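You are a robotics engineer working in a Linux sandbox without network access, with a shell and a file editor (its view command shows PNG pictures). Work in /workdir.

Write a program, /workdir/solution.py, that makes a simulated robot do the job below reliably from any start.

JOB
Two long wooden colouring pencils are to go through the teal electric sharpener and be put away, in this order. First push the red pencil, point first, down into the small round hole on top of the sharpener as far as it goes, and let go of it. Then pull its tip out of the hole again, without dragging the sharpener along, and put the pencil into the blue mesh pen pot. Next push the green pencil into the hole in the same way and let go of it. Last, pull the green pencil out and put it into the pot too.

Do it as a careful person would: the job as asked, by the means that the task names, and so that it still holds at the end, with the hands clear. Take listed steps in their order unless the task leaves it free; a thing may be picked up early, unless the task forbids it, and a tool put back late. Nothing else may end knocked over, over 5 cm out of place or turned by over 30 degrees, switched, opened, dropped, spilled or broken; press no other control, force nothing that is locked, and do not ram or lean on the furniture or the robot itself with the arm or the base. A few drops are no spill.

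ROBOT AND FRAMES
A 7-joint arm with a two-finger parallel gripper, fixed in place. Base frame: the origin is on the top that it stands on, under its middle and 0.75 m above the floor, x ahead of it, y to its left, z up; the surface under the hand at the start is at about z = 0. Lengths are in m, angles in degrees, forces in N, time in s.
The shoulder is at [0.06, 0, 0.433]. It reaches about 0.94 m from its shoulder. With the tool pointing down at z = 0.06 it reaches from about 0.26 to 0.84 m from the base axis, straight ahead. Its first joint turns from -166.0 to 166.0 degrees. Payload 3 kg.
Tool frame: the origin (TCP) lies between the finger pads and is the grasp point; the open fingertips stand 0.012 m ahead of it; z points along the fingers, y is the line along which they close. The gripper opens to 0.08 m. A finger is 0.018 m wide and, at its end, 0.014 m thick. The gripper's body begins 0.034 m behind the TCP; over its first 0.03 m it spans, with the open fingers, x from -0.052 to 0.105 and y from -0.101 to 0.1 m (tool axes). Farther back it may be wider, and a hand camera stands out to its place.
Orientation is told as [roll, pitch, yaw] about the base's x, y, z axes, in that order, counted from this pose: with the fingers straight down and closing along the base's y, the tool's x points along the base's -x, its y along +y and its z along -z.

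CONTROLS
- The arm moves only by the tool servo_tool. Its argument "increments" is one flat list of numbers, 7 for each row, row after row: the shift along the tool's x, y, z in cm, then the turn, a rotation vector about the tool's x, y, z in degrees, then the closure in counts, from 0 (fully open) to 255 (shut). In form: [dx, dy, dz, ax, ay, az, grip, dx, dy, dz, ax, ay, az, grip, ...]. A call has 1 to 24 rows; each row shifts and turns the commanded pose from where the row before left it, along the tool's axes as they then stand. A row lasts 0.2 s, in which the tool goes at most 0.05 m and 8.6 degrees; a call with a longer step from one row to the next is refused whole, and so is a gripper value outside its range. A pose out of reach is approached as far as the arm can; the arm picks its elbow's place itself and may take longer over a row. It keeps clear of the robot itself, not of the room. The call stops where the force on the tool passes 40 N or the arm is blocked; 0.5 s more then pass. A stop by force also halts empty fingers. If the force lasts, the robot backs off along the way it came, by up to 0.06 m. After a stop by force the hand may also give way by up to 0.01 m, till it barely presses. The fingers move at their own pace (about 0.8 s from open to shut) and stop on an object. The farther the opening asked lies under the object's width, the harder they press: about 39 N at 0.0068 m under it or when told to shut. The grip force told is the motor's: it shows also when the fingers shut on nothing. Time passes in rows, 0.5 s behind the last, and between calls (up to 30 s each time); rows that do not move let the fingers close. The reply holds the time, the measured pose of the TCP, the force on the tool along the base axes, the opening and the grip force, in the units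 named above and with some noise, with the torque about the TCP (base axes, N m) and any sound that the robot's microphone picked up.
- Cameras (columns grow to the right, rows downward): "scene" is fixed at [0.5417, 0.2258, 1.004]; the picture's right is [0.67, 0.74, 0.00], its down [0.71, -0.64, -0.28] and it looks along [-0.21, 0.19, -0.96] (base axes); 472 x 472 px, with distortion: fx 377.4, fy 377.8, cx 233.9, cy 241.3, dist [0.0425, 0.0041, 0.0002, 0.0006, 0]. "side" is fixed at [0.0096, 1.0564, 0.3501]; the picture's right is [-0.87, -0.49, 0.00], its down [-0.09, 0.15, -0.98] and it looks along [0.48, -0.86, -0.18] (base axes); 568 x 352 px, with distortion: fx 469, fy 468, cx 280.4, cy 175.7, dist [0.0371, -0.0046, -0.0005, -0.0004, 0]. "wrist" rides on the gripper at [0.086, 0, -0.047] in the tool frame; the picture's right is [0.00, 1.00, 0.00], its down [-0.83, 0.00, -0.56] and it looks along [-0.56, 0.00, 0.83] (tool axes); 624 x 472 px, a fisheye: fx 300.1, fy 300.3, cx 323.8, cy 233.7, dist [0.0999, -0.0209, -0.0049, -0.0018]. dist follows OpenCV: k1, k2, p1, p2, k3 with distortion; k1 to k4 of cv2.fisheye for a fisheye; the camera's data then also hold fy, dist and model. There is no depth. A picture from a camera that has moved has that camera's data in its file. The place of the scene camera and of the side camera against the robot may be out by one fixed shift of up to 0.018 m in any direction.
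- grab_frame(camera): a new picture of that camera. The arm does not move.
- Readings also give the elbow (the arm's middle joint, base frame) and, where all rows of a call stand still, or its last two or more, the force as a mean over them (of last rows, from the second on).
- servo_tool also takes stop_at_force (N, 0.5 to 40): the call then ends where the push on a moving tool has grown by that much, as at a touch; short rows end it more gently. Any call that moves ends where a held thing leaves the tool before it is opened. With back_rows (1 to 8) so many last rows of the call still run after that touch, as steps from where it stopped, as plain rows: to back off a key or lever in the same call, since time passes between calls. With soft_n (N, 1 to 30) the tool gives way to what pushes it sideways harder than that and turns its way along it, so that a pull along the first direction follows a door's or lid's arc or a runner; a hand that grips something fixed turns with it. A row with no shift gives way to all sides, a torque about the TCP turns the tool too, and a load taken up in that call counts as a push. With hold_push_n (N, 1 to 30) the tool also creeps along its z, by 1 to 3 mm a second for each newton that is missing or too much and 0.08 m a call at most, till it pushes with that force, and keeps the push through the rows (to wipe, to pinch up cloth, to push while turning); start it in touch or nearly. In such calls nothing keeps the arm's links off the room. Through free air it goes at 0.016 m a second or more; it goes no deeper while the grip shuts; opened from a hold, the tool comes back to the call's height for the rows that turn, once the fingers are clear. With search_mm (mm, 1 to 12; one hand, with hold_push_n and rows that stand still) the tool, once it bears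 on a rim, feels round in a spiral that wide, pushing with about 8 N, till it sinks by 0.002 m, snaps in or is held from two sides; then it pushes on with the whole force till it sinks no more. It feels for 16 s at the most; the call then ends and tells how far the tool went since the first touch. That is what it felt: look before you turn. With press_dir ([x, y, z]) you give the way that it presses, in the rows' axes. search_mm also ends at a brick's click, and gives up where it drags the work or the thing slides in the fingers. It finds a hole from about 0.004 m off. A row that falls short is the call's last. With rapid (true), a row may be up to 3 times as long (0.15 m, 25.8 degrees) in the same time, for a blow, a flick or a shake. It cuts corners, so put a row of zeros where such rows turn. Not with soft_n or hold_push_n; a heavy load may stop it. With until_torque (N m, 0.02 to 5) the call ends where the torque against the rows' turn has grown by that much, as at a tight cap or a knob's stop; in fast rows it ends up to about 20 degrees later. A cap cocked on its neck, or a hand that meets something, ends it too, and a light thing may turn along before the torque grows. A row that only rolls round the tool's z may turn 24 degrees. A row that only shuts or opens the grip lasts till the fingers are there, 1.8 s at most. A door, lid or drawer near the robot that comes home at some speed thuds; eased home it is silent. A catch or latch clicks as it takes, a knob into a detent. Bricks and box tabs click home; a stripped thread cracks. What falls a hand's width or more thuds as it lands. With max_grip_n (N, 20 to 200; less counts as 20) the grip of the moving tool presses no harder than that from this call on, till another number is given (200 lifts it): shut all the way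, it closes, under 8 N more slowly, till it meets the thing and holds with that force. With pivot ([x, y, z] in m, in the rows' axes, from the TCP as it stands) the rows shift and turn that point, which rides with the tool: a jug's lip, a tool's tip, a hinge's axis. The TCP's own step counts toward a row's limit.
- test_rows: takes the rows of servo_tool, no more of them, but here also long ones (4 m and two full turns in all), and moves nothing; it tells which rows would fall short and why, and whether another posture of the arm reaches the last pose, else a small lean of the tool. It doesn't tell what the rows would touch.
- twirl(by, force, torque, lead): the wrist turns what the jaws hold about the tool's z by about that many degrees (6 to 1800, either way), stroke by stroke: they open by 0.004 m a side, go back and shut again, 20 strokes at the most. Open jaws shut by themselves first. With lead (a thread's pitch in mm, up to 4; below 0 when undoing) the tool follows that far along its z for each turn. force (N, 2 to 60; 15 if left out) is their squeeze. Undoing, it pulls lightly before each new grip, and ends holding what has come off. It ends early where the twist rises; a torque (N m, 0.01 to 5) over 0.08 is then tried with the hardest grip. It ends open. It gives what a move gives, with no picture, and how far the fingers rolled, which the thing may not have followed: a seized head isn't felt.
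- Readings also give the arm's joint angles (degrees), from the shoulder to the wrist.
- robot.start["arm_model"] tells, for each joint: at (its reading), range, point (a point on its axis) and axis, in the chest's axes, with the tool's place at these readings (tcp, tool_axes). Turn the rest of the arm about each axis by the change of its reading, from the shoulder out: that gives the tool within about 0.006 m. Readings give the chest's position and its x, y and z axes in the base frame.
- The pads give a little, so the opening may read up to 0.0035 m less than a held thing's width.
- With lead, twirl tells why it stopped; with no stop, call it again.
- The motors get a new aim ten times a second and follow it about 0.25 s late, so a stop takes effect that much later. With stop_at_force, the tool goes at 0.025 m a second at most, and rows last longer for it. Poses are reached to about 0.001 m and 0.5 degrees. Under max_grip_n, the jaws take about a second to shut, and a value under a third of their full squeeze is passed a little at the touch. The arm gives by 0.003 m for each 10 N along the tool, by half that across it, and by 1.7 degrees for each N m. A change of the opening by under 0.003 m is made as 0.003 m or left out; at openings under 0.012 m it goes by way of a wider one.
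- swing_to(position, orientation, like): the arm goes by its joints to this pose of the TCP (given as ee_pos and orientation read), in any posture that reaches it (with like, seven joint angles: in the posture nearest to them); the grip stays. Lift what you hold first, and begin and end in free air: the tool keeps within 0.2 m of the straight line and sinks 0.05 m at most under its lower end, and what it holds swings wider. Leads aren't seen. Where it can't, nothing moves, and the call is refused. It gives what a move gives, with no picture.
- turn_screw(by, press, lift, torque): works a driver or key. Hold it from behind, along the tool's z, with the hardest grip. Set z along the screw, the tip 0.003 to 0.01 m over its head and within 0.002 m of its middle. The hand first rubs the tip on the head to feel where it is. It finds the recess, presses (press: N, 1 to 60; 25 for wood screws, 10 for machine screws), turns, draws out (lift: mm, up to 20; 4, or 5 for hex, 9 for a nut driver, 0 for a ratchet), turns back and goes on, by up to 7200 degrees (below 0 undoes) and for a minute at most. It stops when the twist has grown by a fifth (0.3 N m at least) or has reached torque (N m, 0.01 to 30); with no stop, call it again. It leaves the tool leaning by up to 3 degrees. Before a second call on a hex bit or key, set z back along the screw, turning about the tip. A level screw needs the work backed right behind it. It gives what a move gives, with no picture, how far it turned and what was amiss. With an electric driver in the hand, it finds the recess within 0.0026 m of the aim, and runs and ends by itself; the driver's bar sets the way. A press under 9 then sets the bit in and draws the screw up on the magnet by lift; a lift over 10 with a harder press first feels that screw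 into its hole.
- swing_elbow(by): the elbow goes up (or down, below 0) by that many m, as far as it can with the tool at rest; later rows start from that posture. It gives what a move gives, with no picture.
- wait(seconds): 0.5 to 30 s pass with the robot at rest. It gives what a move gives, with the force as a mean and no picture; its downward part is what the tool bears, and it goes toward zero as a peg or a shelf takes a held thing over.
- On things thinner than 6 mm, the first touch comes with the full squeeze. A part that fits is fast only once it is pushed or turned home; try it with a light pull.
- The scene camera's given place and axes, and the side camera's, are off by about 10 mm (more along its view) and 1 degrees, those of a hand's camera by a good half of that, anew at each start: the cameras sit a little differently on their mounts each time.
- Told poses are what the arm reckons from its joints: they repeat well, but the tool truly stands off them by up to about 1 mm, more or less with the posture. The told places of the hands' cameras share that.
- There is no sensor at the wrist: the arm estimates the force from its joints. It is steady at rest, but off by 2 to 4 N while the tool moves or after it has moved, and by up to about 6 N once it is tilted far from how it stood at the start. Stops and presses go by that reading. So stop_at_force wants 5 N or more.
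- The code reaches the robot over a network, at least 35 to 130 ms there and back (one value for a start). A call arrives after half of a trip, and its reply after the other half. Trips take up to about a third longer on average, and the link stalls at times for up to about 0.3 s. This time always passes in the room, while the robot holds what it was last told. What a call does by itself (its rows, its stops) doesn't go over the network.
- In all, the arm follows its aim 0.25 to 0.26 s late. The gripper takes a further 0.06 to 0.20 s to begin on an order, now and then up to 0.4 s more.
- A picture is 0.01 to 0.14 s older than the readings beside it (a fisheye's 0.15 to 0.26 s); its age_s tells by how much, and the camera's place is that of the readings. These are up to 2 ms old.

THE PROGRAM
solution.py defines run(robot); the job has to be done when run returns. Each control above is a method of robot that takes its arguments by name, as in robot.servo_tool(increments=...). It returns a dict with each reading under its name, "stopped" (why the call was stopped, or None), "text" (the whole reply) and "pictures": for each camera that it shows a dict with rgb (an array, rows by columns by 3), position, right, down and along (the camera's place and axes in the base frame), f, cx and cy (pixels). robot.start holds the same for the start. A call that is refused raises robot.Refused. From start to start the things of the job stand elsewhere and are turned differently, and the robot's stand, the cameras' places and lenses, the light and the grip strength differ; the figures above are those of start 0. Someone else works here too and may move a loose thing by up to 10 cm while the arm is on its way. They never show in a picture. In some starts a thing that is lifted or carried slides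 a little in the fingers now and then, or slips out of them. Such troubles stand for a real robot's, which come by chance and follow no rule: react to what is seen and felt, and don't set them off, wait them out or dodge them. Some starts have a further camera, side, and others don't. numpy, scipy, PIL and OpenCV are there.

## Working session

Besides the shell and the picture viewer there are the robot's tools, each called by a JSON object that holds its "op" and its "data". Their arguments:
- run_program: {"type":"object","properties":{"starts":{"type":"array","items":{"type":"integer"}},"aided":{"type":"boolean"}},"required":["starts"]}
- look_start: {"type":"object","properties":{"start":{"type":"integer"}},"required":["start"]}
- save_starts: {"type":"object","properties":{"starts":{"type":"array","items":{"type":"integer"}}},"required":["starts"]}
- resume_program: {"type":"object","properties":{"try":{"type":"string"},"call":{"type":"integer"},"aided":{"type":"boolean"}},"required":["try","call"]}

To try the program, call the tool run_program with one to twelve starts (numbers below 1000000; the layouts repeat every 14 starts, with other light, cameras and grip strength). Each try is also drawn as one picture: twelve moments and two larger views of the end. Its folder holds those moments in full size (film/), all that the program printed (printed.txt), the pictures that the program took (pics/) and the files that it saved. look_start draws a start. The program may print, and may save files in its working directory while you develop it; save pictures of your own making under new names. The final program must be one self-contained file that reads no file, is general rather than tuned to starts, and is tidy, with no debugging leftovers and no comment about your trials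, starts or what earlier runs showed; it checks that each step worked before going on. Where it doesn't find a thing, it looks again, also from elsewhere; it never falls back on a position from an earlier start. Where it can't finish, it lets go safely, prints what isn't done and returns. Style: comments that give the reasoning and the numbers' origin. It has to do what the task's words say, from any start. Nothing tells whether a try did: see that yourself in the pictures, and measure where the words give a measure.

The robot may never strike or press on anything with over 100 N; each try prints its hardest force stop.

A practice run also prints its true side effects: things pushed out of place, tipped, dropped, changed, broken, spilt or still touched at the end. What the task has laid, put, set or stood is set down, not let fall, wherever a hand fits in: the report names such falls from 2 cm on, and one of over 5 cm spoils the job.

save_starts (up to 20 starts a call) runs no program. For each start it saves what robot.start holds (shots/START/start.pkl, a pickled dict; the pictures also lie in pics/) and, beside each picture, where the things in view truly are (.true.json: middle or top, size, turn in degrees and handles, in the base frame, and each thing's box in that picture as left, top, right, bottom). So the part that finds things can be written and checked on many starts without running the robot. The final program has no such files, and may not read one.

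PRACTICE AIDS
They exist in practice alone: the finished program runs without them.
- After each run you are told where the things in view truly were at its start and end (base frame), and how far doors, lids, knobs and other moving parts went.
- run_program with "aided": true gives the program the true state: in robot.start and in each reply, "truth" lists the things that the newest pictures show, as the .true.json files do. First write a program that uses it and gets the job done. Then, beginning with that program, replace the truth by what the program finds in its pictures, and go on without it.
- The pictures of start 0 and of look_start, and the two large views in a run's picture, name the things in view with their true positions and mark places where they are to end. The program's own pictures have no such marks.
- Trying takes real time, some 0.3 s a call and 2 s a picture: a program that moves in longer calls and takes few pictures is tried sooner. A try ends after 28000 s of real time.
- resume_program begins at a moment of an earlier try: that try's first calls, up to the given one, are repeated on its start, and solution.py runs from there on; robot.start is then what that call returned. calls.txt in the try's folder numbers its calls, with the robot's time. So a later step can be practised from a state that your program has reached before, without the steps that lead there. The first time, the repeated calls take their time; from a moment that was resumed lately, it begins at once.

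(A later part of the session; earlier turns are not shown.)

```bash
cd /workdir && grep -v "^    > \(share\|mount\)" runs/012_start2/out.txt | cut -c1-200 | sed -n '150,330p'
```

```text
  152 survey:servo_tool 224.9 [0.6231, 0.5855, 0.3492] [-0.5, 63.4, -79.2] F [-0.8, 0.7, -0.3] w 0.0796  
  153 survey:servo_tool 226.2 [0.6226, 0.5853, 0.449] [-0.7, 63.3, -79.3] F [-1.6, 1.6, -0.6] w 0.0796  
  154 survey:swing_to 228.6 [0.3975, 0.3687, 0.4505] [0.2, 0.0, -46.1] F [0.6, 1.8, 0.2] w 0.0796  
  157 survey:swing_to 232.8 [0.4919, 0.3421, 0.4498] [-0.2, 39.8, 44.0] F [-0.1, 1.0, 1.1] w 0.0796  
  160 survey:swing_to 236.9 [0.5156, 0.246, 0.4499] [-0.1, 5.0, 133.9] F [1.3, 1.8, -0.8] w 0.0796  
    > find_mouth  [0.5393 0.1967 0.118 ] 0.2s
    > find_pot  [0.638  0.6035 0.    ] 0.3s
    > find_potted ['red'] P(647.0 574.3 4.0 | -0.082 0.516 0.853) 0.2s
    > find_potted ['green'] None 0.2s
    > find_standing ['green'] None 0.0s
    > measure_lying ['green'] P(758.1 781.1 3.7 | -0.502 -0.865 -0.000) 0.0s
    > find_lying ['green'] P(758.1 781.1 3.7 | -0.502 -0.865 -0.000) 2.4s
green pencil: there is no clear way for the hand
  163 survey:servo_tool 242.2 [0.5157, 0.2462, 0.4499] [0.0, 5.0, 133.8] F [1.3, 1.8, -0.7] w 0.0796  
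  164 survey:servo_tool 243.0 [0.5158, 0.2462, 0.4499] [0.0, 5.0, 133.8] F [1.1, 2.0, -0.7] w 0.0796  
  165 survey:swing_to 244.7 [0.5408, 0.2985, 0.4501] [0.2, 0.0, 174.2] F [-0.6, 0.8, 0.0] w 0.0796  
  168 survey:swing_to 249.2 [0.4613, 0.3576, 0.4503] [-0.1, 40.1, 83.9] F [-0.6, -0.2, 1.4] w 0.0796  
  171 survey:swing_to 253.1 [0.3729, 0.324, 0.45] [0.1, 4.8, -11.0] F [0.2, 1.1, 0.1] w 0.0796  
    > find_mouth  [0.5393 0.1967 0.118 ] 0.2s
    > find_pot  [0.638  0.6035 0.    ] 0.3s
    > find_potted ['red'] P(647.0 573.7 4.0 | -0.081 0.521 0.849) 0.2s
    > find_potted ['green'] None 0.2s
    > find_standing ['green'] None 0.0s
    > measure_lying ['green'] P(255.9 102.3 3.7 | 0.744 0.668 0.000) 0.0s
    > find_lying ['green'] P(255.9 102.3 3.7 | 0.744 0.668 0.000) 2.3s
    > choose  (0.095,1) 0.1s
green pencil: a pose is out of reach
  174 survey:servo_tool 258.0 [0.3729, 0.3239, 0.4498] [0.1, 4.8, -11.0] F [0.1, 1.0, 0.1] w 0.0796  
  175 survey:servo_tool 258.8 [0.3729, 0.3239, 0.4498] [0.1, 4.8, -11.0] F [0.3, 1.1, 0.3] w 0.0796  
  176 survey:swing_to 260.4 [0.3974, 0.3687, 0.45] [-0.3, 0.0, -46.1] F [-1.1, 0.0, -2.4] w 0.0796  
  179 survey:swing_to 264.6 [0.4928, 0.3419, 0.4498] [-0.1, 39.8, 44.0] F [0.5, 1.5, 1.0] w 0.0796  
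  182 survey:swing_to 268.9 [0.5153, 0.2461, 0.4505] [-0.2, 5.2, 134.1] F [0.5, 2.4, -0.9] w 0.0796  
    > find_mouth  [0.5393 0.1967 0.118 ] 0.2s
    > find_pot  [0.638  0.6035 0.    ] 0.3s
    > find_potted ['red'] P(647.0 574.8 4.0 | -0.082 0.514 0.854) 0.2s
    > find_potted ['green'] None 0.2s
    > find_standing ['green'] None 0.0s
    > measure_lying ['green'] P(758.1 781.4 3.7 | -0.502 -0.865 -0.000) 0.0s
    > find_lying ['green'] P(758.1 781.4 3.7 | -0.502 -0.865 -0.000) 1.8s
green pencil: there is no clear way for the hand
  185 survey:servo_tool 273.5 [0.5153, 0.2463, 0.4504] [-0.2, 5.2, 134.0] F [0.3, 2.3, -0.9] w 0.0796  
  186 survey:servo_tool 274.2 [0.5153, 0.2463, 0.4504] [-0.2, 5.2, 134.0] F [0.3, 2.3, -1.2] w 0.0796  
  187 survey:swing_to 276.0 [0.541, 0.2982, 0.4501] [-0.2, 0.0, 174.1] F [-0.8, 1.1, -0.8] w 0.0796  
  190 survey:swing_to 280.4 [0.4614, 0.3578, 0.4505] [-0.1, 39.9, 83.9] F [-0.2, 0.6, 0.7] w 0.0796  
  193 survey:swing_to 284.3 [0.3731, 0.3239, 0.4503] [0.1, 4.9, -10.9] F [0.8, 1.5, 1.0] w 0.0796  
    > find_mouth  [0.5395 0.1965 0.118 ] 0.2s
    > find_pot  [0.638  0.6015 0.    ] 0.3s
    > find_potted ['red'] P(647.0 573.3 4.0 | -0.081 0.523 0.848) 0.2s
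    > find_potted ['green'] None 0.2s
    > find_standing ['green'] None 0.0s
    > measure_lying ['green'] None 0.0s
    > measure_lying ['green'] P(675.9 643.8 3.7 | 0.483 0.876 0.000) 0.0s
    > find_lying ['green'] P(675.9 643.8 3.7 | 0.483 0.876 0.000) 1.9s
green pencil: there is no clear way for the hand
  196 survey:servo_tool 289.2 [0.373, 0.3239, 0.4502] [0.0, 4.9, -10.8] F [1.0, 1.6, 0.8] w 0.0796  
  197 survey:servo_tool 290.0 [0.3731, 0.3239, 0.4502] [0.0, 4.9, -10.8] F [0.9, 1.5, 0.7] w 0.0796  
  198 survey:swing_to 291.6 [0.3972, 0.3685, 0.4501] [-0.1, -0.2, -46.1] F [0.2, -0.9, 1.0] w 0.0796  
  201 survey:swing_to 295.8 [0.4926, 0.3425, 0.4499] [-0.2, 40.0, 43.9] F [1.3, 0.4, 1.5] w 0.0796  
  204 survey:swing_to 300.0 [0.5153, 0.2462, 0.4501] [-0.1, 4.9, 133.9] F [0.5, 1.2, -0.8] w 0.0796  
    > find_mouth  [0.5393 0.1967 0.118 ] 0.2s
    > find_pot  [0.638  0.6035 0.    ] 0.2s
    > find_potted ['red'] P(647.0 573.4 4.0 | -0.081 0.521 0.850) 0.2s
    > find_potted ['green'] None 0.2s
    > find_standing ['green'] None 0.0s
    > measure_lying ['green'] P(758.6 781.7 3.7 | -0.502 -0.865 -0.000) 0.0s
    > find_lying ['green'] P(758.6 781.7 3.7 | -0.502 -0.865 -0.000) 1.8s
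green pencil: there is no clear way for the hand
  207 survey:servo_tool 304.9 [0.5153, 0.2464, 0.45] [-0.1, 4.9, 133.8] F [0.5, 1.1, -0.7] w 0.0796  
  208 survey:servo_tool 305.7 [0.5153, 0.2464, 0.45] [-0.1, 4.9, 133.8] F [0.3, 1.1, -0.7] w 0.0796  
  209 survey:swing_to 307.4 [0.5407, 0.2982, 0.45] [-0.1, 0.1, 174.3] F [-0.2, 0.4, -0.9] w 0.0796  
  212 survey:swing_to 311.8 [0.4617, 0.3571, 0.4504] [-0.1, 39.8, 84.0] F [1.3, 1.0, 0.4] w 0.0796  
  215 survey:swing_to 315.8 [0.3731, 0.3238, 0.4505] [-0.2, 5.1, -11.2] F [0.8, 2.4, -2.3] w 0.0796  
    > find_mouth  [0.5393 0.197  0.118 ] 0.2s
    > find_pot  [0.638  0.6015 0.    ] 0.2s
    > find_potted ['red'] P(647.0 575.3 4.0 | -0.081 0.511 0.856) 0.2s
    > find_potted ['green'] None 0.2s
    > find_standing ['green'] None 0.0s
    > measure_lying ['green'] P(256.0 102.2 3.7 | 0.743 0.669 0.000) 0.0s
    > find_lying ['green'] P(256.0 102.2 3.7 | 0.743 0.669 0.000) 1.5s
    > choose  (0.095,1) 0.1s
green pencil: a pose is out of reach
  218 survey:servo_tool 319.9 [0.3731, 0.3239, 0.4505] [-0.2, 5.1, -11.0] F [1.2, 2.3, -2.4] w 0.0796  
  219 survey:servo_tool 320.7 [0.3729, 0.3238, 0.4494] [-0.2, 5.1, -11.0] F [0.8, 2.3, -1.6] w 0.0796  
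  220 survey:swing_to 322.4 [0.3976, 0.369, 0.45] [-0.4, 0.1, -46.2] F [0.0, -1.5, 0.0] w 0.0796  
  223 survey:swing_to 326.6 [0.4925, 0.3419, 0.4501] [-0.1, 40.0, 44.0] F [0.0, -0.1, 0.7] w 0.0796  
  226 survey:swing_to 330.7 [0.5154, 0.2467, 0.45] [-0.2, 5.1, 134.0] F [-0.3, 0.6, -1.4] w 0.0796  
    > find_mouth  [0.539  0.1967 0.118 ] 0.2s
    > find_pot  [0.638  0.6035 0.    ] 0.3s
    > find_potted ['red'] P(647.0 573.5 4.0 | -0.081 0.522 0.849) 0.2s
    > find_potted ['green'] None 0.2s
    > find_standing ['green'] None 0.0s
    > measure_lying ['green'] P(757.7 780.8 3.7 | -0.501 -0.865 -0.000) 0.0s
    > find_lying ['green'] P(757.7 780.8 3.7 | -0.501 -0.865 -0.000) 1.8s
green pencil: there is no clear way for the hand
  229 survey:servo_tool 335.3 [0.5155, 0.2468, 0.4499] [-0.2, 5.1, 133.9] F [-0.1, 0.6, -1.4] w 0.0796  
  230 survey:servo_tool 336.1 [0.5155, 0.2468, 0.4499] [-0.2, 5.1, 133.9] F [-0.1, 0.8, -1.5] w 0.0796  
  231 survey:swing_to 337.8 [0.5407, 0.2987, 0.4503] [0.1, 0.1, 174.0] F [-0.2, -0.4, -1.2] w 0.0796  
  234 survey:swing_to 342.2 [0.4615, 0.3567, 0.4501] [-0.1, 39.7, 83.9] F [1.1, 0.3, -0.7] w 0.0796  
  237 survey:swing_to 346.1 [0.3729, 0.3238, 0.4505] [-0.1, 4.9, -11.0] F [0.7, 1.4, 0.0] w 0.0796  
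    > find_mouth  [0.5393 0.1967 0.118 ] 0.2s
    > find_pot  [0.638  0.6015 0.    ] 0.2s
    > find_potted ['red'] P(647.0 573.1 4.0 | -0.081 0.523 0.848) 0.2s
    > find_potted ['green'] None 0.2s
    > find_standing ['green'] None 0.0s
    > measure_lying ['green'] None 0.0s
    > measure_lying ['green'] P(767.7 810.5 3.7 | -0.483 -0.876 -0.000) 0.0s
    > find_lying ['green'] P(767.7 810.5 3.7 | -0.483 -0.876 -0.000) 1.6s
green pencil: there is no clear way for the hand
  240 survey:servo_tool 350.6 [0.373, 0.3238, 0.4504] [-0.2, 4.9, -10.9] F [0.5, 1.6, 0.1] w 0.0796  
  241 survey:servo_tool 351.3 [0.373, 0.3238, 0.4504] [-0.2, 4.9, -10.9] F [0.7, 1.4, -0.1] w 0.0796  
  242 survey:swing_to 353.0 [0.3972, 0.3688, 0.4496] [-0.2, -0.2, -46.1] F [0.8, -1.1, -1.1] w 0.0796  
  245 survey:swing_to 357.2 [0.4923, 0.3427, 0.4506] [0.1, 40.1, 44.0] F [0.0, 0.4, -0.1] w 0.0796  
  248 survey:swing_to 361.4 [0.5154, 0.2466, 0.45] [0.2, 5.2, 133.9] F [0.4, 1.2, -1.2] w 0.0796  
    > find_mouth  [0.5393 0.1967 0.118 ] 0.2s
    > find_pot  [0.638  0.6035 0.    ] 0.3s
    > find_potted ['red'] P(647.0 573.0 4.0 | -0.081 0.526 0.847) 0.2s
    > find_potted ['green'] None 0.2s
    > find_standing ['green'] None 0.0s
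    > measure_lying ['green'] P(758.0 780.9 3.7 | -0.503 -0.865 -0.000) 0.0s
    > find_lying ['green'] P(758.0 780.9 3.7 | -0.503 -0.865 -0.000) 2.2s
green pencil: there is no clear way for the hand
  251 survey:servo_tool 366.4 [0.5155, 0.2468, 0.4499] [0.2, 5.2, 133.8] F [0.6, 1.1, -1.2] w 0.0796  
  252 survey:servo_tool 367.1 [0.5155, 0.2468, 0.4499] [0.2, 5.2, 133.8] F [0.5, 1.1, -1.1] w 0.0796  
  253 survey:swing_to 368.8 [0.5403, 0.2989, 0.4498] [0.3, 0.1, 174.0] F [0.2, 0.1, -0.1] w 0.0796  
  256 survey:swing_to 373.2 [0.4615, 0.357, 0.4501] [0.1, 39.7, 83.9] F [1.6, 1.3, 0.8] w 0.0796  
  259 survey:swing_to 377.2 [0.3724, 0.3236, 0.4499] [-0.1, 5.0, -11.2] F [1.3, 1.1, -1.5] w 0.0796  
    > find_mouth  [0.5393 0.1967 0.118 ] 0.2s
    > find_pot  [0.638  0.6015 0.    ] 0.2s
    > find_potted ['red'] P(647.0 573.3 4.0 | -0.081 0.523 0.849) 0.2s
    > find_potted ['green'] None 0.2s
    > find_standing ['green'] None 0.0s
    > measure_lying ['green'] None 0.0s
    > measure_lying ['green'] P(767.9 810.3 3.7 | -0.483 -0.875 -0.000) 0.0s
    > find_lying ['green'] P(767.9 810.3 3.7 | -0.483 -0.875 -0.000) 2.0s
green pencil: there is no clear way for the hand
  262 survey:servo_tool 382.1 [0.3724, 0.3237, 0.4501] [-0.1, 5.0, -11.1] F [1.4, 1.2, -1.3] w 0.0796  
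  263 survey:servo_tool 382.8 [0.3724, 0.3237, 0.4501] [-0.1, 5.0, -11.1] F [1.4, 1.0, -1.3] w 0.0796  
  264 survey:swing_to 384.5 [0.3975, 0.3684, 0.4498] [-0.1, -0.3, -46.3] F [-0.9, 0.2, -1.2] w 0.0796  
  267 survey:swing_to 388.7 [0.4922, 0.3423, 0.4501] [-0.1, 40.1, 44.1] F [-0.6, 0.8, 1.2] w 0.0796  
  270 survey:swing_to 392.9 [0.5154, 0.2463, 0.4498] [-0.1, 4.8, 134.1] F [0.3, 1.4, 0.0] w 0.0796  
    > find_mouth  [0.539  0.1967 0.118 ] 0.2s
    > find_pot  [0.638  0.6035 0.    ] 0.3s
    > find_potted ['red'] P(647.0 573.0 4.0 | -0.081 0.523 0.848) 0.2s
    > find_potted ['green'] None 0.2s
    > find_standing ['green'] None 0.0s
    > measure_lying ['green'] P(758.3 781.3 3.7 | -0.502 -0.865 -0.000) 0.0s
    > find_lying ['green'] P(758.3 781.3 3.7 | -0.502 -0.865 -0.000) 2.0s
green pencil: there is no clear way for the hand
Not done.
```

View /workdir/runs/012_start2/film.png

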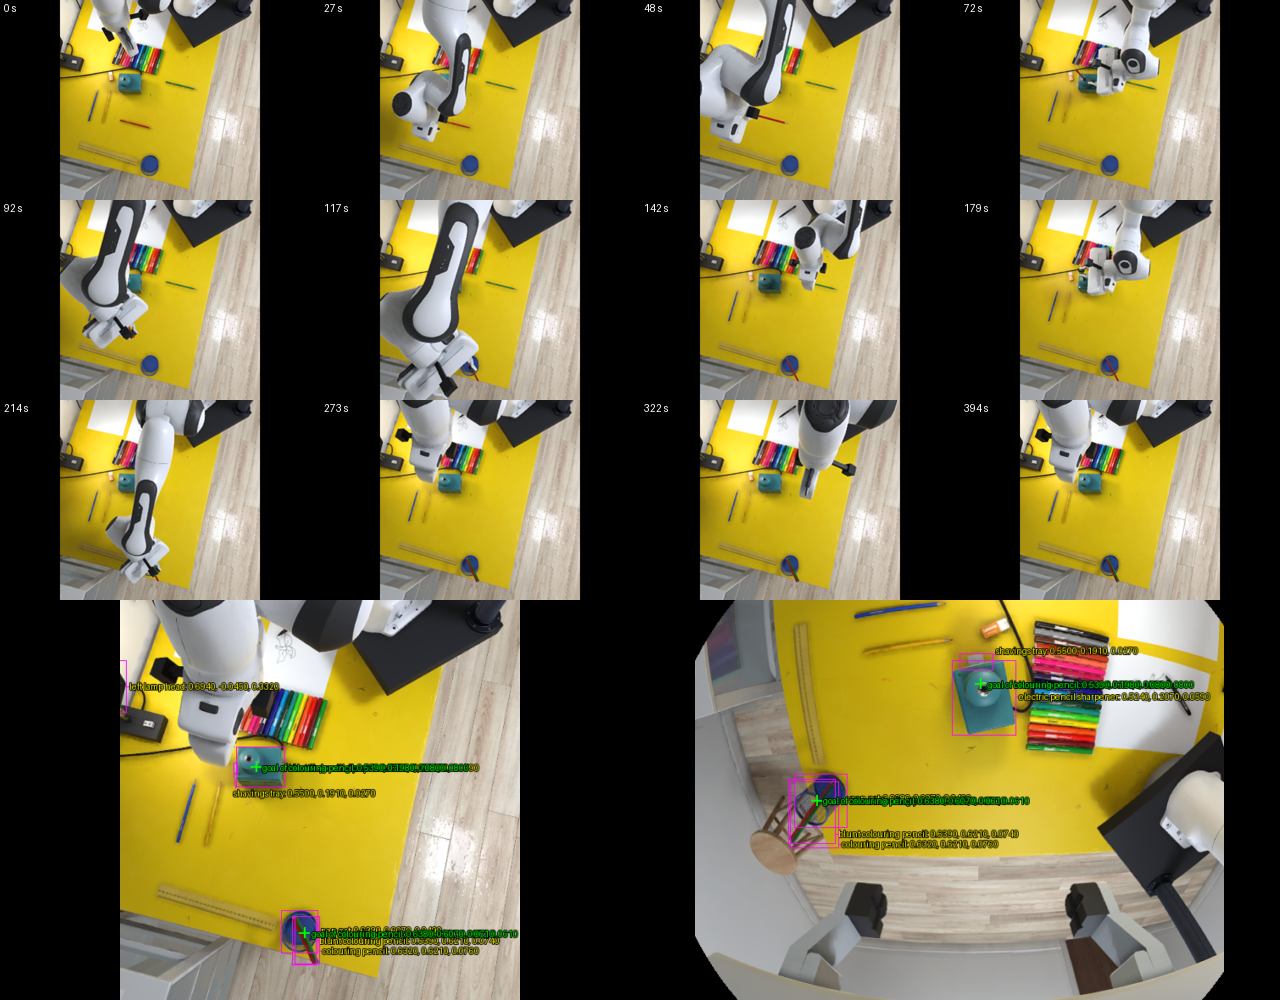

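```bash
cd /workdir && cat dev/pic.py dev/crop.py dev/lib.py; grep -n "grab" runs/012_start2/calls.txt | sed -n '36,50p'; sed -n '130,152p' <(grep -v "^    > \(share\|mount\)" runs/012_start2/out.txt | cut -c1-200)
```

```text
import sys,pickle,cv2,numpy as np
# pic.py run cols scale call...   (wrist picture taken at or after that call)
run,cols,sc=sys.argv[1],int(sys.argv[2]),float(sys.argv[3]); L=pickle.load(open(f'/workdir/runs/{run}/log.pkl','rb')); ims=[]
for a in sys.argv[4:]:
    i=int(a)
    while 'wrist' not in L[i][1].get('pictures',{}): i+=1
    im=cv2.resize(L[i][1]['pictures']['wrist']['rgb'][...,::-1].copy(),None,fx=sc,fy=sc,interpolation=cv2.INTER_AREA if sc<1 else cv2.INTER_CUBIC); cv2.putText(im,str(i),(5,20),0,0.7,(0,0,255),2); ims.append(im)
while len(ims)%cols: ims.append(0*ims[0])
cv2.imwrite('/workdir/dev/s.png',np.vstack([np.hstack(ims[k:k+cols]) for k in range(0,len(ims),cols)]))
from lib import *
import sys
tiles=[]
for a in sys.argv[1:]:
    run,i=a.split(':'); 
    for r,j,tag,pic,err,col,tcp,R,tip,ax,gid,ln in held_set([run]):
        if j!=int(i): continue
        v=View(pic,err); im=pic['rgb'][...,::-1].copy(); u=v.pixels(tcp+R@(tip+CONE*ax)); cx=int(u[0])
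        t=cv2.resize(im[290:470,cx-35:cx+35],None,fx=3,fy=3,interpolation=cv2.INTER_CUBIC)
        y=int((u[1]-290+.5)*3); cv2.line(t,(0,y),(30,y),(255,255,255),1); cv2.putText(t,a[-9:],(2,14),0,.5,(0,0,255),1); tiles.append(t)
cv2.imwrite('s.png',np.hstack(tiles))
import glob,pickle,json
src=''.join(open(f).read() for f in sorted(glob.glob('/workdir/src/[a-z]_*.py')))
exec(compile(src,'solution','exec'))
np.set_printoptions(precision=4, suppress=True, linewidth=170)
def load(run):
    L=pickle.load(open(f'/workdir/runs/{run}/log.pkl','rb')); out=[]; T={}; last=None
    for tag,r in L:
        if 'ee_pos' in r: last=r
        for t in r.get('truth',[]): T.setdefault(t['name'],t)
        for cam,pic in r.get('pictures',{}).items(): out.append((tag,cam,pic,{t['name']:t for t in r.get('truth',[])},last))
    return out,T
RUNS={s:f'003_start{s}' for s in range(1,13)}; RUNS[13]='005_start13'; RUNS[22]='005_start22'
NAME=dict(red='blunt colouring pencil',green='colouring pencil',mouth="sharpener's mouth",pot='pen pot')
def tp(T,k):
    t=T[NAME[k]]; return np.array(t.get('centre',t.get('top')))
def R_of(o): return Rotation.from_euler('xyz',o,degrees=True).as_matrix()@np.diag([-1.,1,-1])
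def held_set(runs):
    """Views with a held pencil: (run, call, tag, view, colour, tcp, axes, true Pencil in the tool frame, Pencil at the grasp)."""
    import os; out=[]
    for run in runs:
        f=f'/workdir/dev/held_{run}.pkl'
        if not os.path.exists(f):
            L=pickle.load(open(f'/workdir/runs/{run}/log.pkl','rb')); M=Mount(); rows=[]; last=None; depth=0.011; grasp=None; gid=0
            M.learn([View(r['pictures']['wrist'],M.error) for tag,r in L[1:] if 'wrist' in r.get('pictures',{}) and ('survey' in tag or 'look_ahead' in tag or 'pick_up' in tag)][:8])
            for i,(tag,r) in enumerate(L):
                if 'ee_pos' in r:
                    if last and last['width']>0.012>r['width']: depth=0.003 if 'pull_out' in tag else 0.0105; gid=i
                    last=r
                if 'wrist' in r.get('pictures',{}) and 0.004<last['width']<0.012:
                    tcp=np.array(last['ee_pos']); R=R_of(last['orientation']); c=[]
                    for t in r.get('truth',[]):
                        if 'colouring pencil' in t['name']:
                            m=(np.array(t['centre'])-tcp)@R
                            if np.linalg.norm(m)<0.1 and abs(m[1])<0.003: c.append((abs(m[1]),m,t))
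                    if not c: continue
                    _,m,t=min(c,key=lambda x:x[0]); ph=np.radians(np.arange(-30,60,.1)); ax=np.column_stack([np.cos(ph),0*ph,-np.sin(ph)])
                    tilt=np.degrees(np.arccos(np.clip(-(ax@R.T)[:,2],-1,1)))
                    k=np.argmin(((tilt-t['tilt'])/.5)**2+((m[2]+m[0]*np.tan(ph)-depth)/.0015)**2+((np.degrees(ph)-12)/8)**2)
                    rows.append((run,i,tag,r['pictures']['wrist'],M.error.copy(),'red' if t['name'][0]=='b' else 'green',tcp,R,m-t['size'][2]/2*ax[k],ax[k],gid,t['size'][2]))
            pickle.dump(rows,open(f,'wb'))
        out+=pickle.load(open(f,'rb'))
    return out
156:156 229.7 s grab_frame
159:159 233.9 s grab_frame
162:162 238.0 s grab_frame
167:167 245.8 s grab_frame
170:170 250.3 s grab_frame
173:173 254.2 s grab_frame
178:178 261.6 s grab_frame
181:181 265.8 s grab_frame
184:184 270.0 s grab_frame
189:189 277.1 s grab_frame
192:192 281.5 s grab_frame
195:195 285.4 s grab_frame
200:200 292.8 s grab_frame
203:203 297.0 s grab_frame
206:206 301.1 s grab_frame
  128 pull_out:servo_tool 189.6 [0.5388, 0.1965, 0.2244] [-1.0, 76.8, 146.3] F [-1.3, 0.5, 0.6] w 0.0062  
  129 pull_out:servo_tool 193.1 [0.5391, 0.1964, 0.2812] [-0.8, 76.7, 146.5] F [-0.1, 0.5, -0.6] w 0.0062  
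    > measure_held ['green'] P(-138.1 1.4 33.3 | 0.976 0.000 -0.219) 0.0s
    > find_mouth  [0.5515 0.183  0.118 ] 0.0s
    > choose  (101.234,14,0.017) 0.2s
  132 put_away/look_ahead:servo_tool 195.7 [0.5394, 0.1966, 0.3502] [-0.8, 76.7, 146.4] F [-1.6, 0.7, -0.8] w 0.0062  
  133 put_away/look_ahead:swing_to 200.8 [0.6068, 0.4546, 0.3501] [-0.1, 54.2, -79.1] F [-2.8, -0.4, -1.7] w 0.0062  
    > find_pot  [0.638  0.6055 0.    ] 0.0s
    > measure_held ['green'] P(-140.2 1.8 32.1 | 0.977 0.000 -0.211) 0.0s
  138 put_away:servo_tool 204.9 [0.6139, 0.6289, 0.3235] [0.2, 63.4, -78.6] F [-2.3, -0.5, -1.2] w 0.0062  
    > measure_held ['green'] P(-139.9 0.6 32.2 | 0.977 0.000 -0.212) 0.0s
  141 put_away:servo_tool 207.4 [0.615, 0.6295, 0.2534] [0.2, 63.9, -78.5] F [-1.8, 1.4, -0.5] w 0.0062  
    > measure_held ['green'] P(-139.7 1.0 33.0 | 0.976 0.000 -0.217) 0.0s
  144 put_away:servo_tool 209.3 [0.6147, 0.6297, 0.2536] [-0.6, 63.5, -79.2] F [-1.4, 1.7, -0.6] w 0.0062  
  145 put_away:servo_tool 213.9 [0.6153, 0.6301, 0.156] [0.9, 63.6, -77.9] F [-0.7, 0.4, -0.6] w 0.0062  
  146 put_away:servo_tool 217.3 [0.616, 0.6299, 0.1452] [-0.5, 63.4, -79.2] F [-1.2, 0.4, 2.2] w 0.0062 stopped in row 14: the force on the tool changed by as much as was asked; the commanded pose now
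    > measure_held ['green'] P(-137.9 0.3 37.0 | 0.970 0.000 -0.245) 0.0s
  149 put_away:servo_tool 219.8 [0.616, 0.6299, 0.1452] [-0.5, 63.4, -79.1] F [-1.3, 0.6, 1.4] w 0.0262  
  150 put_away:servo_tool 221.3 [0.6236, 0.5853, 0.1881] [-0.4, 63.5, -79.1] F [-1.3, 0.4, -1.9] w 0.0262  
  151 survey:servo_tool 223.1 [0.6231, 0.5854, 0.3491] [-0.6, 63.3, -79.3] F [-0.6, 0.8, -0.6] w 0.0262  
  152 survey:servo_tool 224.9 [0.6231, 0.5855, 0.3492] [-0.5, 63.4, -79.2] F [-0.8, 0.7, -0.3] w 0.0796  
  153 survey:servo_tool 226.2 [0.6226, 0.5853, 0.449] [-0.7, 63.3, -79.3] F [-1.6, 1.6, -0.6] w 0.0796  
  154 survey:swing_to 228.6 [0.3975, 0.3687, 0.4505] [0.2, 0.0, -46.1] F [0.6, 1.8, 0.2] w 0.0796  
```

```bash
cd /workdir && grep -v "^    > \(share\|mount\)" runs/012_start8/out.txt | cut -c1-220 | sed -n '28,200p'
```

```text
  21 pick_up:servo_tool 36.7 [0.6379, 0.3649, 0.0706] [-0.2, -12.2, 134.6] F [0.3, -2.0, 0.2] w 0.0257  
    > follow_lying ['red'] P(541.3 462.6 3.7 | 0.707 -0.707 -0.000) 0.0s
  24 pick_up/touch_desk:servo_tool 41.0 [0.6388, 0.3656, 0.0173] [-0.1, -12.2, 134.8] F [-0.8, -0.7, 2.6] w 0.0257  
  25 pick_up/touch_desk:servo_tool 43.6 [0.6385, 0.3657, 0.0148] [-0.1, -12.2, 134.8] F [-0.6, -1.0, 0.8] w 0.0257 stopped in row 10: the force on the tool changed by as much as was asked; the commanded pose now lies on 
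  26 pick_up:servo_tool 45.3 [0.6386, 0.3657, 0.0148] [-0.1, -12.2, 134.8] F [-0.3, -0.9, 0.5] w 0.0069  
  27 pick_up:servo_tool 46.7 [0.6383, 0.3656, 0.035] [-0.1, -12.2, 134.8] F [-0.9, -0.5, -0.8] w 0.0069  
    > choose  -47.745 0.1s
  28 push_in/look_ahead:servo_tool 49.6 [0.6369, 0.3666, 0.3494] [0.0, -12.1, 134.8] F [-0.7, -0.7, -0.3] w 0.0069  
  29 push_in/look_ahead:swing_to 52.2 [0.7228, 0.2349, 0.3496] [-0.2, 54.0, 132.0] F [0.9, -0.4, 0.3] w 0.0069  
    > find_mouth  [0.7709 0.094  0.118 ] 0.0s
  32 push_in:servo_tool 55.3 [0.7636, 0.1022, 0.3158] [1.1, 78.0, 133.6] F [1.0, 0.9, 2.5] w 0.0069  
    > measure_held ['red'] P(-132.0 0.6 38.7 | 0.979 0.000 -0.203) 0.0s
    > find_mouth  [0.7896 0.074  0.118 ] 0.0s
  35 push_in/aim_at_mouth:servo_tool 58.1 [0.7645, 0.1028, 0.2704] [-0.5, 78.3, 131.9] F [0.1, 0.8, 0.9] w 0.0069  
    > measure_held ['red'] P(-132.5 0.6 37.9 | 0.980 0.000 -0.197) 0.0s
    > find_mouth  [0.7709 0.094  0.118 ] 0.0s
  38 push_in:servo_tool 61.9 [0.7646, 0.1025, 0.245] [-0.3, 78.3, 132.1] F [2.0, 1.5, 1.7] w 0.0069  
  39 push_in:servo_tool 62.7 [0.7647, 0.1025, 0.2425] [-0.3, 78.2, 132.1] F [0.6, 0.5, 2.3] w 0.0069  
  40 push_in:servo_tool 67.2 [0.7641, 0.1024, 0.2253] [-0.3, 78.2, 132.1] F [1.5, -0.5, 2.9] w 0.0069  
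  41 push_in:servo_tool 71.3 [0.7655, 0.1023, 0.2148] [0.2, 78.6, 132.4] F [0.8, -0.2, 3.1] w 0.0059 stopped in row 17: the force on the tool changed by as much as was asked; the commanded pose now lies on the r 
  42 push_in:servo_tool 73.2 [0.7648, 0.1026, 0.2145] [-0.1, 78.1, 132.2] F [0.9, -0.9, 1.3] w 0.07  
  43 look_at_standing:servo_tool 74.2 [0.7376, 0.132, 0.214] [-0.1, 78.2, 132.2] F [2.3, -1.3, 0.2] w 0.07  
  44 look_at_standing:servo_tool 75.3 [0.7537, 0.1496, 0.2523] [0.2, 78.1, 132.5] F [1.4, -0.6, -0.1] w 0.07  
  47 look_at_standing:servo_tool 77.6 [0.7171, 0.1157, 0.2513] [-0.4, 78.2, 132.1] F [1.9, 0.7, -0.8] w 0.07  
    > find_mouth  [0.7706 0.094  0.118 ] 0.0s
    > find_standing ['red'] P(769.7 95.0 81.0 | 0.038 -0.039 0.998) 0.0s
  50 pull_out:servo_tool 80.0 [0.747, 0.1207, 0.2329] [-0.8, 74.8, 131.3] F [-0.3, -1.5, 1.9] w 0.07  
  51 pull_out:servo_tool 81.4 [0.7734, 0.0914, 0.221] [0.3, 74.3, 132.4] F [-0.8, 0.8, 1.6] w 0.07  
  52 pull_out:servo_tool 83.3 [0.7732, 0.0914, 0.2208] [0.2, 74.3, 132.3] F [-0.8, 0.9, 1.7] w 0.0063  
  53 pull_out:servo_tool 86.9 [0.7749, 0.0889, 0.277] [0.3, 74.3, 132.4] F [0.9, 0.1, 0.3] w 0.0063  
    > measure_held ['red'] P(-138.4 0.0 31.0 | 0.979 0.000 -0.204) 0.0s
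    > find_mouth  [0.7856 0.0797 0.118 ] 0.0s
    > choose  (106.948,14,0) 0.2s
  56 put_away/look_ahead:servo_tool 89.7 [0.7724, 0.093, 0.3497] [-1.2, 74.9, 130.5] F [-4.1, 5.1, -3.4] w 0.0063  
  57 put_away/look_ahead:swing_to 93.2 [0.6272, 0.2509, 0.3498] [-9.5, 11.5, 27.0] F [1.1, -1.9, 0.2] w 0.0063  
  58 put_away/look_ahead:swing_to 96.2 [0.4818, 0.4088, 0.3497] [-0.1, 53.9, -73.1] F [-0.5, -2.7, 0.5] w 0.0063  
    > find_pot  [0.4946 0.5625 0.    ] 0.0s
    > measure_held ['red'] P(-136.6 0.1 44.2 | 0.955 0.000 -0.297) 0.0s
  63 put_away:servo_tool 101.1 [0.4861, 0.5898, 0.3244] [0.4, 58.6, -73.0] F [-1.7, -2.9, 0.9] w 0.0063  
    > measure_held ['red'] P(-137.0 -0.2 44.2 | 0.955 0.000 -0.297) 0.0s
  66 put_away:servo_tool 103.8 [0.4867, 0.5902, 0.2543] [-0.3, 58.9, -73.2] F [-1.0, -1.2, 0.9] w 0.0063  
    > measure_held ['red'] P(-136.6 -0.1 44.6 | 0.954 0.000 -0.300) 0.0s
  69 put_away:servo_tool 106.0 [0.4869, 0.589, 0.2539] [0.5, 58.6, -72.8] F [-1.3, -2.1, 1.1] w 0.0063  
  70 put_away:servo_tool 110.6 [0.4863, 0.5902, 0.1548] [-0.5, 58.6, -73.7] F [-1.9, -2.2, 1.9] w 0.0063  
  71 put_away:servo_tool 114.7 [0.487, 0.5902, 0.1416] [-0.6, 58.5, -73.7] F [-1.1, -3.7, 3.7] w 0.0063 stopped in row 17: the force on the tool changed by as much as was asked; the commanded pose now lies on the r 
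    > measure_held ['red'] P(-136.1 -0.4 45.2 | 0.952 0.000 -0.305) 0.0s
  74 put_away:servo_tool 117.7 [0.4869, 0.5902, 0.1416] [-0.6, 58.5, -73.2] F [-3.1, -3.0, 2.1] w 0.0264  
  75 put_away:servo_tool 119.3 [0.4984, 0.5492, 0.1879] [-0.2, 58.5, -73.1] F [-2.4, -0.7, 1.8] w 0.0264  
  76 survey:servo_tool 121.3 [0.4983, 0.5488, 0.3497] [-0.1, 58.5, -73.0] F [-2.0, -1.9, -0.6] w 0.0264  
  77 survey:servo_tool 123.0 [0.4985, 0.5486, 0.3497] [0.0, 58.5, -73.0] F [-2.0, -2.0, -0.7] w 0.0799  
  78 survey:servo_tool 124.4 [0.4984, 0.5483, 0.45] [-0.1, 58.4, -73.1] F [-1.6, -2.7, -1.8] w 0.0799  
  79 survey:swing_to 126.9 [0.4367, 0.3202, 0.4497] [0.0, 0.1, -52.8] F [1.5, 0.2, 0.5] w 0.0799  
  82 survey:swing_to 131.3 [0.5287, 0.283, 0.4499] [0.1, 39.9, 37.4] F [-0.5, 0.1, -0.4] w 0.0799  
  85 survey:swing_to 135.8 [0.54, 0.1843, 0.4498] [0.1, 5.0, 127.4] F [0.6, 1.5, 0.2] w 0.0799  
    > find_mouth  [0.7714 0.0932 0.118 ] 0.2s
    > find_pot  [0.4966 0.5565 0.    ] 0.3s
    > find_potted ['red'] P(505.6 557.8 4.0 | -0.212 -0.227 0.950) 0.2s
    > find_potted ['green'] None 0.2s
    > find_standing ['green'] None 0.0s
    > measure_lying ['green'] P(370.8 265.8 3.7 | -0.707 0.707 0.000) 0.0s
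    > find_lying ['green'] P(370.8 265.8 3.7 | -0.707 0.707 0.000) 2.4s
    > choose  (0.085,-1) 0.1s
  88 pick_up:swing_to 142.7 [0.2778, 0.3584, 0.3493] [0.1, 34.1, 135.2] F [0.0, -0.8, 0.7] w 0.0799  
  89 pick_up:servo_tool 144.3 [0.2777, 0.3598, 0.2305] [0.0, 34.0, 135.1] F [-0.1, 1.2, 1.8] w 0.0799  
    > measure_lying ['green'] P(230.6 406.3 3.7 | 0.706 -0.708 -0.000) 0.0s
green pencil: the pencil is no longer where it was
  92 survey:servo_tool 147.3 [0.2779, 0.3589, 0.3495] [0.0, 33.9, 135.1] F [1.5, 0.7, -0.5] w 0.0799  
  93 survey:servo_tool 148.5 [0.2778, 0.3589, 0.3498] [0.0, 34.0, 135.1] F [1.7, 0.5, 0.3] w 0.0799  
  94 survey:servo_tool 149.9 [0.2776, 0.3586, 0.45] [0.0, 33.9, 135.1] F [-0.1, 0.9, -1.6] w 0.0799  
  95 survey:swing_to 152.9 [0.5716, 0.2336, 0.4497] [0.2, -0.1, 167.2] F [-0.1, -0.6, 0.4] w 0.0799  
  98 survey:swing_to 157.7 [0.4996, 0.3007, 0.45] [-0.2, 40.1, 77.2] F [-0.2, 0.3, -0.6] w 0.0799  
  101 survey:swing_to 161.8 [0.408, 0.2785, 0.4498] [-0.1, 5.0, -17.9] F [1.5, -0.7, -0.8] w 0.0799  
    > find_mouth  [0.7709 0.0942 0.118 ] 0.2s
    > find_pot  [0.4946 0.5585 0.    ] 0.3s
    > find_potted ['red'] P(503.6 523.1 4.0 | -0.111 0.583 0.805) 0.2s
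    > find_potted ['green'] None 0.2s
    > find_standing ['green'] None 0.0s
    > measure_lying ['green'] P(231.4 405.1 3.7 | 0.706 -0.708 -0.000) 0.0s
    > find_lying ['green'] P(231.4 405.1 3.7 | 0.706 -0.708 -0.000) 2.2s
    > choose  (0.135,1) 0.1s
  104 pick_up:swing_to 169.0 [0.261, 0.3759, 0.3491] [-0.1, 33.8, 135.1] F [1.9, -1.3, 0.5] w 0.0799  
  105 pick_up:servo_tool 170.4 [0.2608, 0.3749, 0.2306] [0.2, 34.0, 134.9] F [0.1, -0.5, 0.1] w 0.0799  
    > measure_lying ['green'] P(229.7 406.2 3.7 | 0.709 -0.705 -0.000) 0.0s
    > find_mouth  None 0.0s
    > find_pot  None 0.0s
    > choose  (0.135,1) 0.0s
  108 pick_up:servo_tool 174.3 [0.3265, 0.3097, 0.1798] [-0.2, -11.8, 135.5] F [-1.4, -1.2, 1.0] w 0.0799  
    > follow_lying ['green'] P(229.6 406.1 3.7 | 0.709 -0.705 -0.000) 0.0s
    > find_mouth  None 0.0s
    > find_pot  None 0.0s
  111 pick_up:servo_tool 177.3 [0.3268, 0.3099, 0.1799] [0.0, -12.1, 135.4] F [-2.1, -1.2, 1.2] w 0.0257  
  112 pick_up:servo_tool 182.3 [0.3277, 0.3086, 0.0701] [0.0, -12.1, 135.0] F [0.2, -1.3, 0.9] w 0.0257  
    > follow_lying ['green'] P(229.8 406.3 3.7 | 0.707 -0.707 -0.000) 0.0s
  115 pick_up/touch_desk:servo_tool 186.5 [0.3268, 0.3098, 0.0174] [-0.2, -11.7, 135.1] F [0.9, -1.7, 1.7] w 0.0257  
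  116 pick_up/touch_desk:servo_tool 188.9 [0.3269, 0.3099, 0.0147] [-0.2, -11.7, 135.1] F [-0.8, -1.5, 3.0] w 0.0257 stopped in row 9: the force on the tool changed by as much as was asked; the commanded pose now lies on
  117 pick_up:servo_tool 190.6 [0.3269, 0.31, 0.0147] [-0.2, -11.7, 135.1] F [-0.4, -1.3, 2.1] w 0.0069  
  118 pick_up:servo_tool 192.3 [0.3267, 0.3094, 0.0342] [-0.2, -11.7, 135.1] F [-0.2, -1.2, -0.1] w 0.0059  
    > choose  -32.450 0.1s
  119 push_in/look_ahead:servo_tool 195.2 [0.327, 0.3096, 0.3505] [-0.2, -11.5, 135.0] F [0.4, -0.9, -1.7] w 0.0059  
  120 push_in/look_ahead:swing_to 198.2 [0.685, 0.22, 0.3492] [-0.1, 53.9, 147.3] F [0.5, 0.9, 0.3] w 0.0059  
    > find_mouth  [0.7711 0.0945 0.118 ] 0.0s
  123 push_in:servo_tool 201.3 [0.7629, 0.1005, 0.3152] [-0.7, 78.5, 147.1] F [0.5, -1.1, 0.9] w 0.0059  
    > measure_held ['green'] P(-128.9 1.2 38.8 | 0.979 0.000 -0.206) 0.0s
    > find_mouth  [0.7706 0.0942 0.118 ] 0.0s
  126 push_in/aim_at_mouth:servo_tool 204.0 [0.7616, 0.101, 0.267] [1.9, 78.2, 149.6] F [1.8, -0.1, 0.8] w 0.0059  
    > measure_held ['green'] P(-128.6 0.7 38.9 | 0.979 0.000 -0.206) 0.0s
    > find_mouth  [0.7709 0.0942 0.118 ] 0.0s
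  129 push_in:servo_tool 207.8 [0.7618, 0.1007, 0.2412] [1.8, 78.1, 149.5] F [0.1, -0.3, 3.3] w 0.0059  
  130 push_in:servo_tool 208.7 [0.7604, 0.1008, 0.2391] [1.9, 78.1, 149.6] F [1.5, 1.1, 2.1] w 0.0059  
  131 push_in:servo_tool 213.1 [0.7609, 0.101, 0.2212] [1.7, 78.1, 148.8] F [1.4, -0.9, 4.4] w 0.0059  
  132 push_in:servo_tool 216.0 [0.7617, 0.1007, 0.2184] [1.6, 78.4, 148.6] F [0.9, -0.2, 3.4] w 0.0059 stopped in row 11: the force on the tool changed by as much as was asked; the commanded pose now lies on the r 
  133 push_in:servo_tool 217.8 [0.7609, 0.101, 0.2183] [2.2, 78.1, 149.3] F [0.8, -0.5, 1.7] w 0.07  
  134 look_at_standing:servo_tool 218.8 [0.7276, 0.1222, 0.2186] [2.1, 78.1, 149.2] F [2.0, -0.6, 0.9] w 0.07  
  135 look_at_standing:servo_tool 219.9 [0.7392, 0.1435, 0.2511] [0.4, 77.9, 148.0] F [0.4, -1.2, -1.2] w 0.07  
  138 look_at_standing:servo_tool 222.3 [0.7131, 0.1018, 0.2517] [0.0, 78.0, 147.7] F [1.3, 0.4, -0.6] w 0.07  
    > find_mouth  [0.7706 0.0945 0.118 ] 0.0s
    > find_standing ['green'] P(768.7 94.5 84.1 | 0.089 -0.002 0.996) 0.0s
  141 pull_out:servo_tool 224.7 [0.7451, 0.1147, 0.2357] [4.5, 73.5, 151.8] F [0.6, -1.1, 1.8] w 0.07  
  142 pull_out:servo_tool 225.9 [0.7775, 0.0937, 0.2246] [4.4, 73.5, 151.7] F [0.0, 0.1, 1.8] w 0.07  
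  143 pull_out:servo_tool 227.9 [0.7775, 0.0939, 0.2245] [5.9, 73.6, 153.1] F [0.7, 0.0, 2.5] w 0.0063  
  144 pull_out:servo_tool 231.6 [0.7819, 0.0928, 0.2815] [6.0, 73.6, 153.2] F [0.2, 0.3, -0.9] w 0.0063  
    > measure_held ['green'] P(-138.9 0.5 31.5 | 0.979 0.000 -0.204) 0.0s
    > find_mouth  [0.7709 0.094  0.118 ] 0.0s
    > choose  (92.103,14,0.017) 0.2s
  147 put_away/look_ahead:servo_tool 234.4 [0.7823, 0.0948, 0.3403] [-6.9, 74.4, 140.9] F [5.2, 2.5, -21.8] w 0.0063  
  148 put_away/look_ahead:swing_to 235.8 [0.7788, 0.0965, 0.3431] [-7.5, 72.7, 138.3] F [0.7, -0.3, 0.6] w 0.0063 the force on the tool passed its limit at 40 N (the readings are from after the stop); the commanded pose 
green pencil: the arm was stopped: the force on the tool passed its limit at 40 N (the readings are from after the stop); the commanded pose is now the measured one
  149 survey:servo_tool 236.9 [0.7792, 0.0987, 0.3502] [-20.6, 72.0, 126.1] F [-0.1, -0.2, -1.6] w 0.0063 stopped in row 3: the force on the tool passed its limit at 40 N (the readings are from after the stop); the c 
green pencil: the arm was stopped: stopped in row 3: the force on the tool passed its limit at 40 N (the readings are from after the stop); the commanded pose is now the measured one
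  150 survey:servo_tool 238.0 [0.7778, 0.102, 0.3582] [-33.9, 70.6, 114.5] F [1.7, 0.6, -1.1] w 0.0063 stopped in row 3: the force on the tool passed its limit at 59 N (the readings are from after the stop); the c 
green pencil: the arm was stopped: stopped in row 3: the force on the tool passed its limit at 59 N (the readings are from after the stop); the commanded pose is now the measured one
  151 survey:servo_tool 239.1 [0.7772, 0.1039, 0.3665] [-45.4, 68.3, 104.3] F [-0.3, 0.7, -1.1] w 0.0063 stopped in row 3: the force on the tool passed its limit at 49 N (the readings are from after the stop); the c 
green pencil: the arm was stopped: stopped in row 3: the force on the tool passed its limit at 49 N (the readings are from after the stop); the commanded pose is now the measured one
  152 survey:servo_tool 240.2 [0.7767, 0.1056, 0.3744] [-55.3, 65.7, 95.8] F [1.7, 1.7, -1.5] w 0.0063 stopped in row 3: the force on the tool passed its limit at 60 N (the readings are from after the stop); the c 
green pencil: the arm was stopped: stopped in row 3: the force on the tool passed its limit at 60 N (the readings are from after the stop); the commanded pose is now the measured one
  153 survey:servo_tool 241.3 [0.7765, 0.1066, 0.3806] [-61.7, 62.9, 90.4] F [2.0, 0.5, -1.8] w 0.0063 stopped in row 3: the force on the tool passed its limit at 42 N (the readings are from after the stop); the c 
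green pencil: the arm was stopped: stopped in row 3: the force on the tool passed its limit at 42 N (the readings are from after the stop); the commanded pose is now the measured one
  154 survey:servo_tool 242.4 [0.7757, 0.1089, 0.3888] [-69.2, 59.7, 84.3] F [0.7, -1.5, -2.7] w 0.0063 stopped in row 3: the force on the tool passed its limit at 42 N (the readings are from after the stop); the c 
green pencil: the arm was stopped: stopped in row 3: the force on the tool passed its limit at 42 N (the readings are from after the stop); the commanded pose is now the measured one
  155 survey:servo_tool 243.5 [0.7754, 0.1118, 0.3965] [-73.6, 56.9, 80.9] F [3.1, 1.4, -2.1] w 0.0063 stopped in row 3: the force on the tool passed its limit at 40 N (the readings are from after the stop); the c 
green pencil: the arm was stopped: stopped in row 3: the force on the tool passed its limit at 40 N (the readings are from after the stop); the commanded pose is now the measured one
  156 survey:servo_tool 244.6 [0.7753, 0.1129, 0.4016] [-75.8, 54.7, 79.1] F [1.4, 1.8, -0.7] w 0.0063 stopped in row 2: the force on the tool passed its limit at 40 N (the readings are from after the stop); the c 
green pencil: the arm was stopped: stopped in row 2: the force on the tool passed its limit at 40 N (the readings are from after the stop); the commanded pose is now the measured one
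  157 survey:servo_tool 245.7 [0.7743, 0.1153, 0.4121] [-79.2, 50.6, 76.4] F [-0.9, 0.5, -1.4] w 0.0063 stopped in row 2: the force on the tool passed its limit at 40 N (the readings are from after the stop); the c 
green pencil: the arm was stopped: stopped in row 2: the force on the tool passed its limit at 40 N (the readings are from after the stop); the commanded pose is now the measured one
  158 survey:servo_tool 246.8 [0.7734, 0.1195, 0.4275] [-79.1, 49.7, 76.1] F [2.3, 7.8, 10.5] w 0.0063 stopped in row 2: the force on the tool passed its limit at 41 N (the readings are from after the stop); the c 
green pencil: the arm was stopped: stopped in row 2: the force on the tool passed its limit at 41 N (the readings are from after the stop); the commanded pose is now the measured one
  159 withdraw/survey:servo_tool 247.7 [0.7725, 0.1174, 0.4389] [-79.4, 50.0, 76.3] F [0.6, -0.3, 1.3] w 0.0063  
  160 withdraw/survey:swing_to 253.1 [0.4369, 0.3201, 0.4498] [-0.2, 0.1, -52.3] F [0.6, -1.7, 1.1] w 0.0063  
  163 withdraw/survey:swing_to 257.5 [0.5285, 0.2827, 0.4498] [-0.2, 39.9, 37.1] F [-0.4, -0.5, 0.3] w 0.0063  
  166 withdraw/survey:swing_to 261.9 [0.5402, 0.1846, 0.4494] [-0.1, 5.2, 127.0] F [-0.3, -0.3, 0.3] w 0.0063  
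    > find_mouth  [0.7711 0.0937 0.118 ] 0.2s
    > find_pot  [0.4966 0.5565 0.    ] 0.3s
    > find_potted ['red'] P(500.7 548.8 4.0 | -0.119 0.118 0.986) 0.2s
    > find_potted ['green'] None 0.2s
    > choose  ([0.5421 0.236  0.0138],[[ 0.9327 -0.3036 -0.1946] [-0.2972 -0.9528  0.062 ] [-0.2043  0.     -0.9789]]) 0.4s
  169 withdraw/lay_down:swing_to 266.3 [0.5416, 0.2359, 0.3495] [-0.2, -11.6, 162.2] F [0.1, -1.8, 1.9] w 0.0063  
  170 withdraw/lay_down:servo_tool 267.9 [0.5417, 0.2358, 0.1996] [-0.1, -11.9, 162.7] F [0.0, -1.2, 2.4] w 0.0063  
    > find_mouth  None 0.0s
    > find_pot  None 0.0s
  173 withdraw/lay_down:servo_tool 270.9 [0.542, 0.2356, 0.0643] [0.2, -11.8, 162.1] F [-0.2, -1.5, 1.5] w 0.0063  
  174 lay_down/touch_desk:servo_tool 273.5 [0.5412, 0.2359, 0.0167] [0.2, -11.9, 162.1] F [-0.2, -1.5, 1.2] w 0.0063  
  175 lay_down/touch_desk:servo_tool 276.1 [0.5424, 0.2359, 0.0145] [0.2, -11.8, 162.1] F [0.1, -1.5, 0.8] w 0.0063 stopped in row 9: the force on the tool changed by as much as was asked; the commanded pose now lies on 
  176 withdraw/lay_down:servo_tool 277.7 [0.5423, 0.236, 0.0146] [0.2, -11.8, 162.1] F [-0.5, -1.3, 1.2] w 0.0264  
  177 withdraw/lay_down:servo_tool 278.7 [0.542, 0.2359, 0.0343] [0.2, -11.8, 162.1] F [1.1, -0.4, -0.7] w 0.0264  
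  178 withdraw:servo_tool 281.6 [0.5409, 0.2343, 0.3504] [0.3, -11.7, 162.1] F [0.2, -0.5, -1.1] w 0.0264  
Not done.
```

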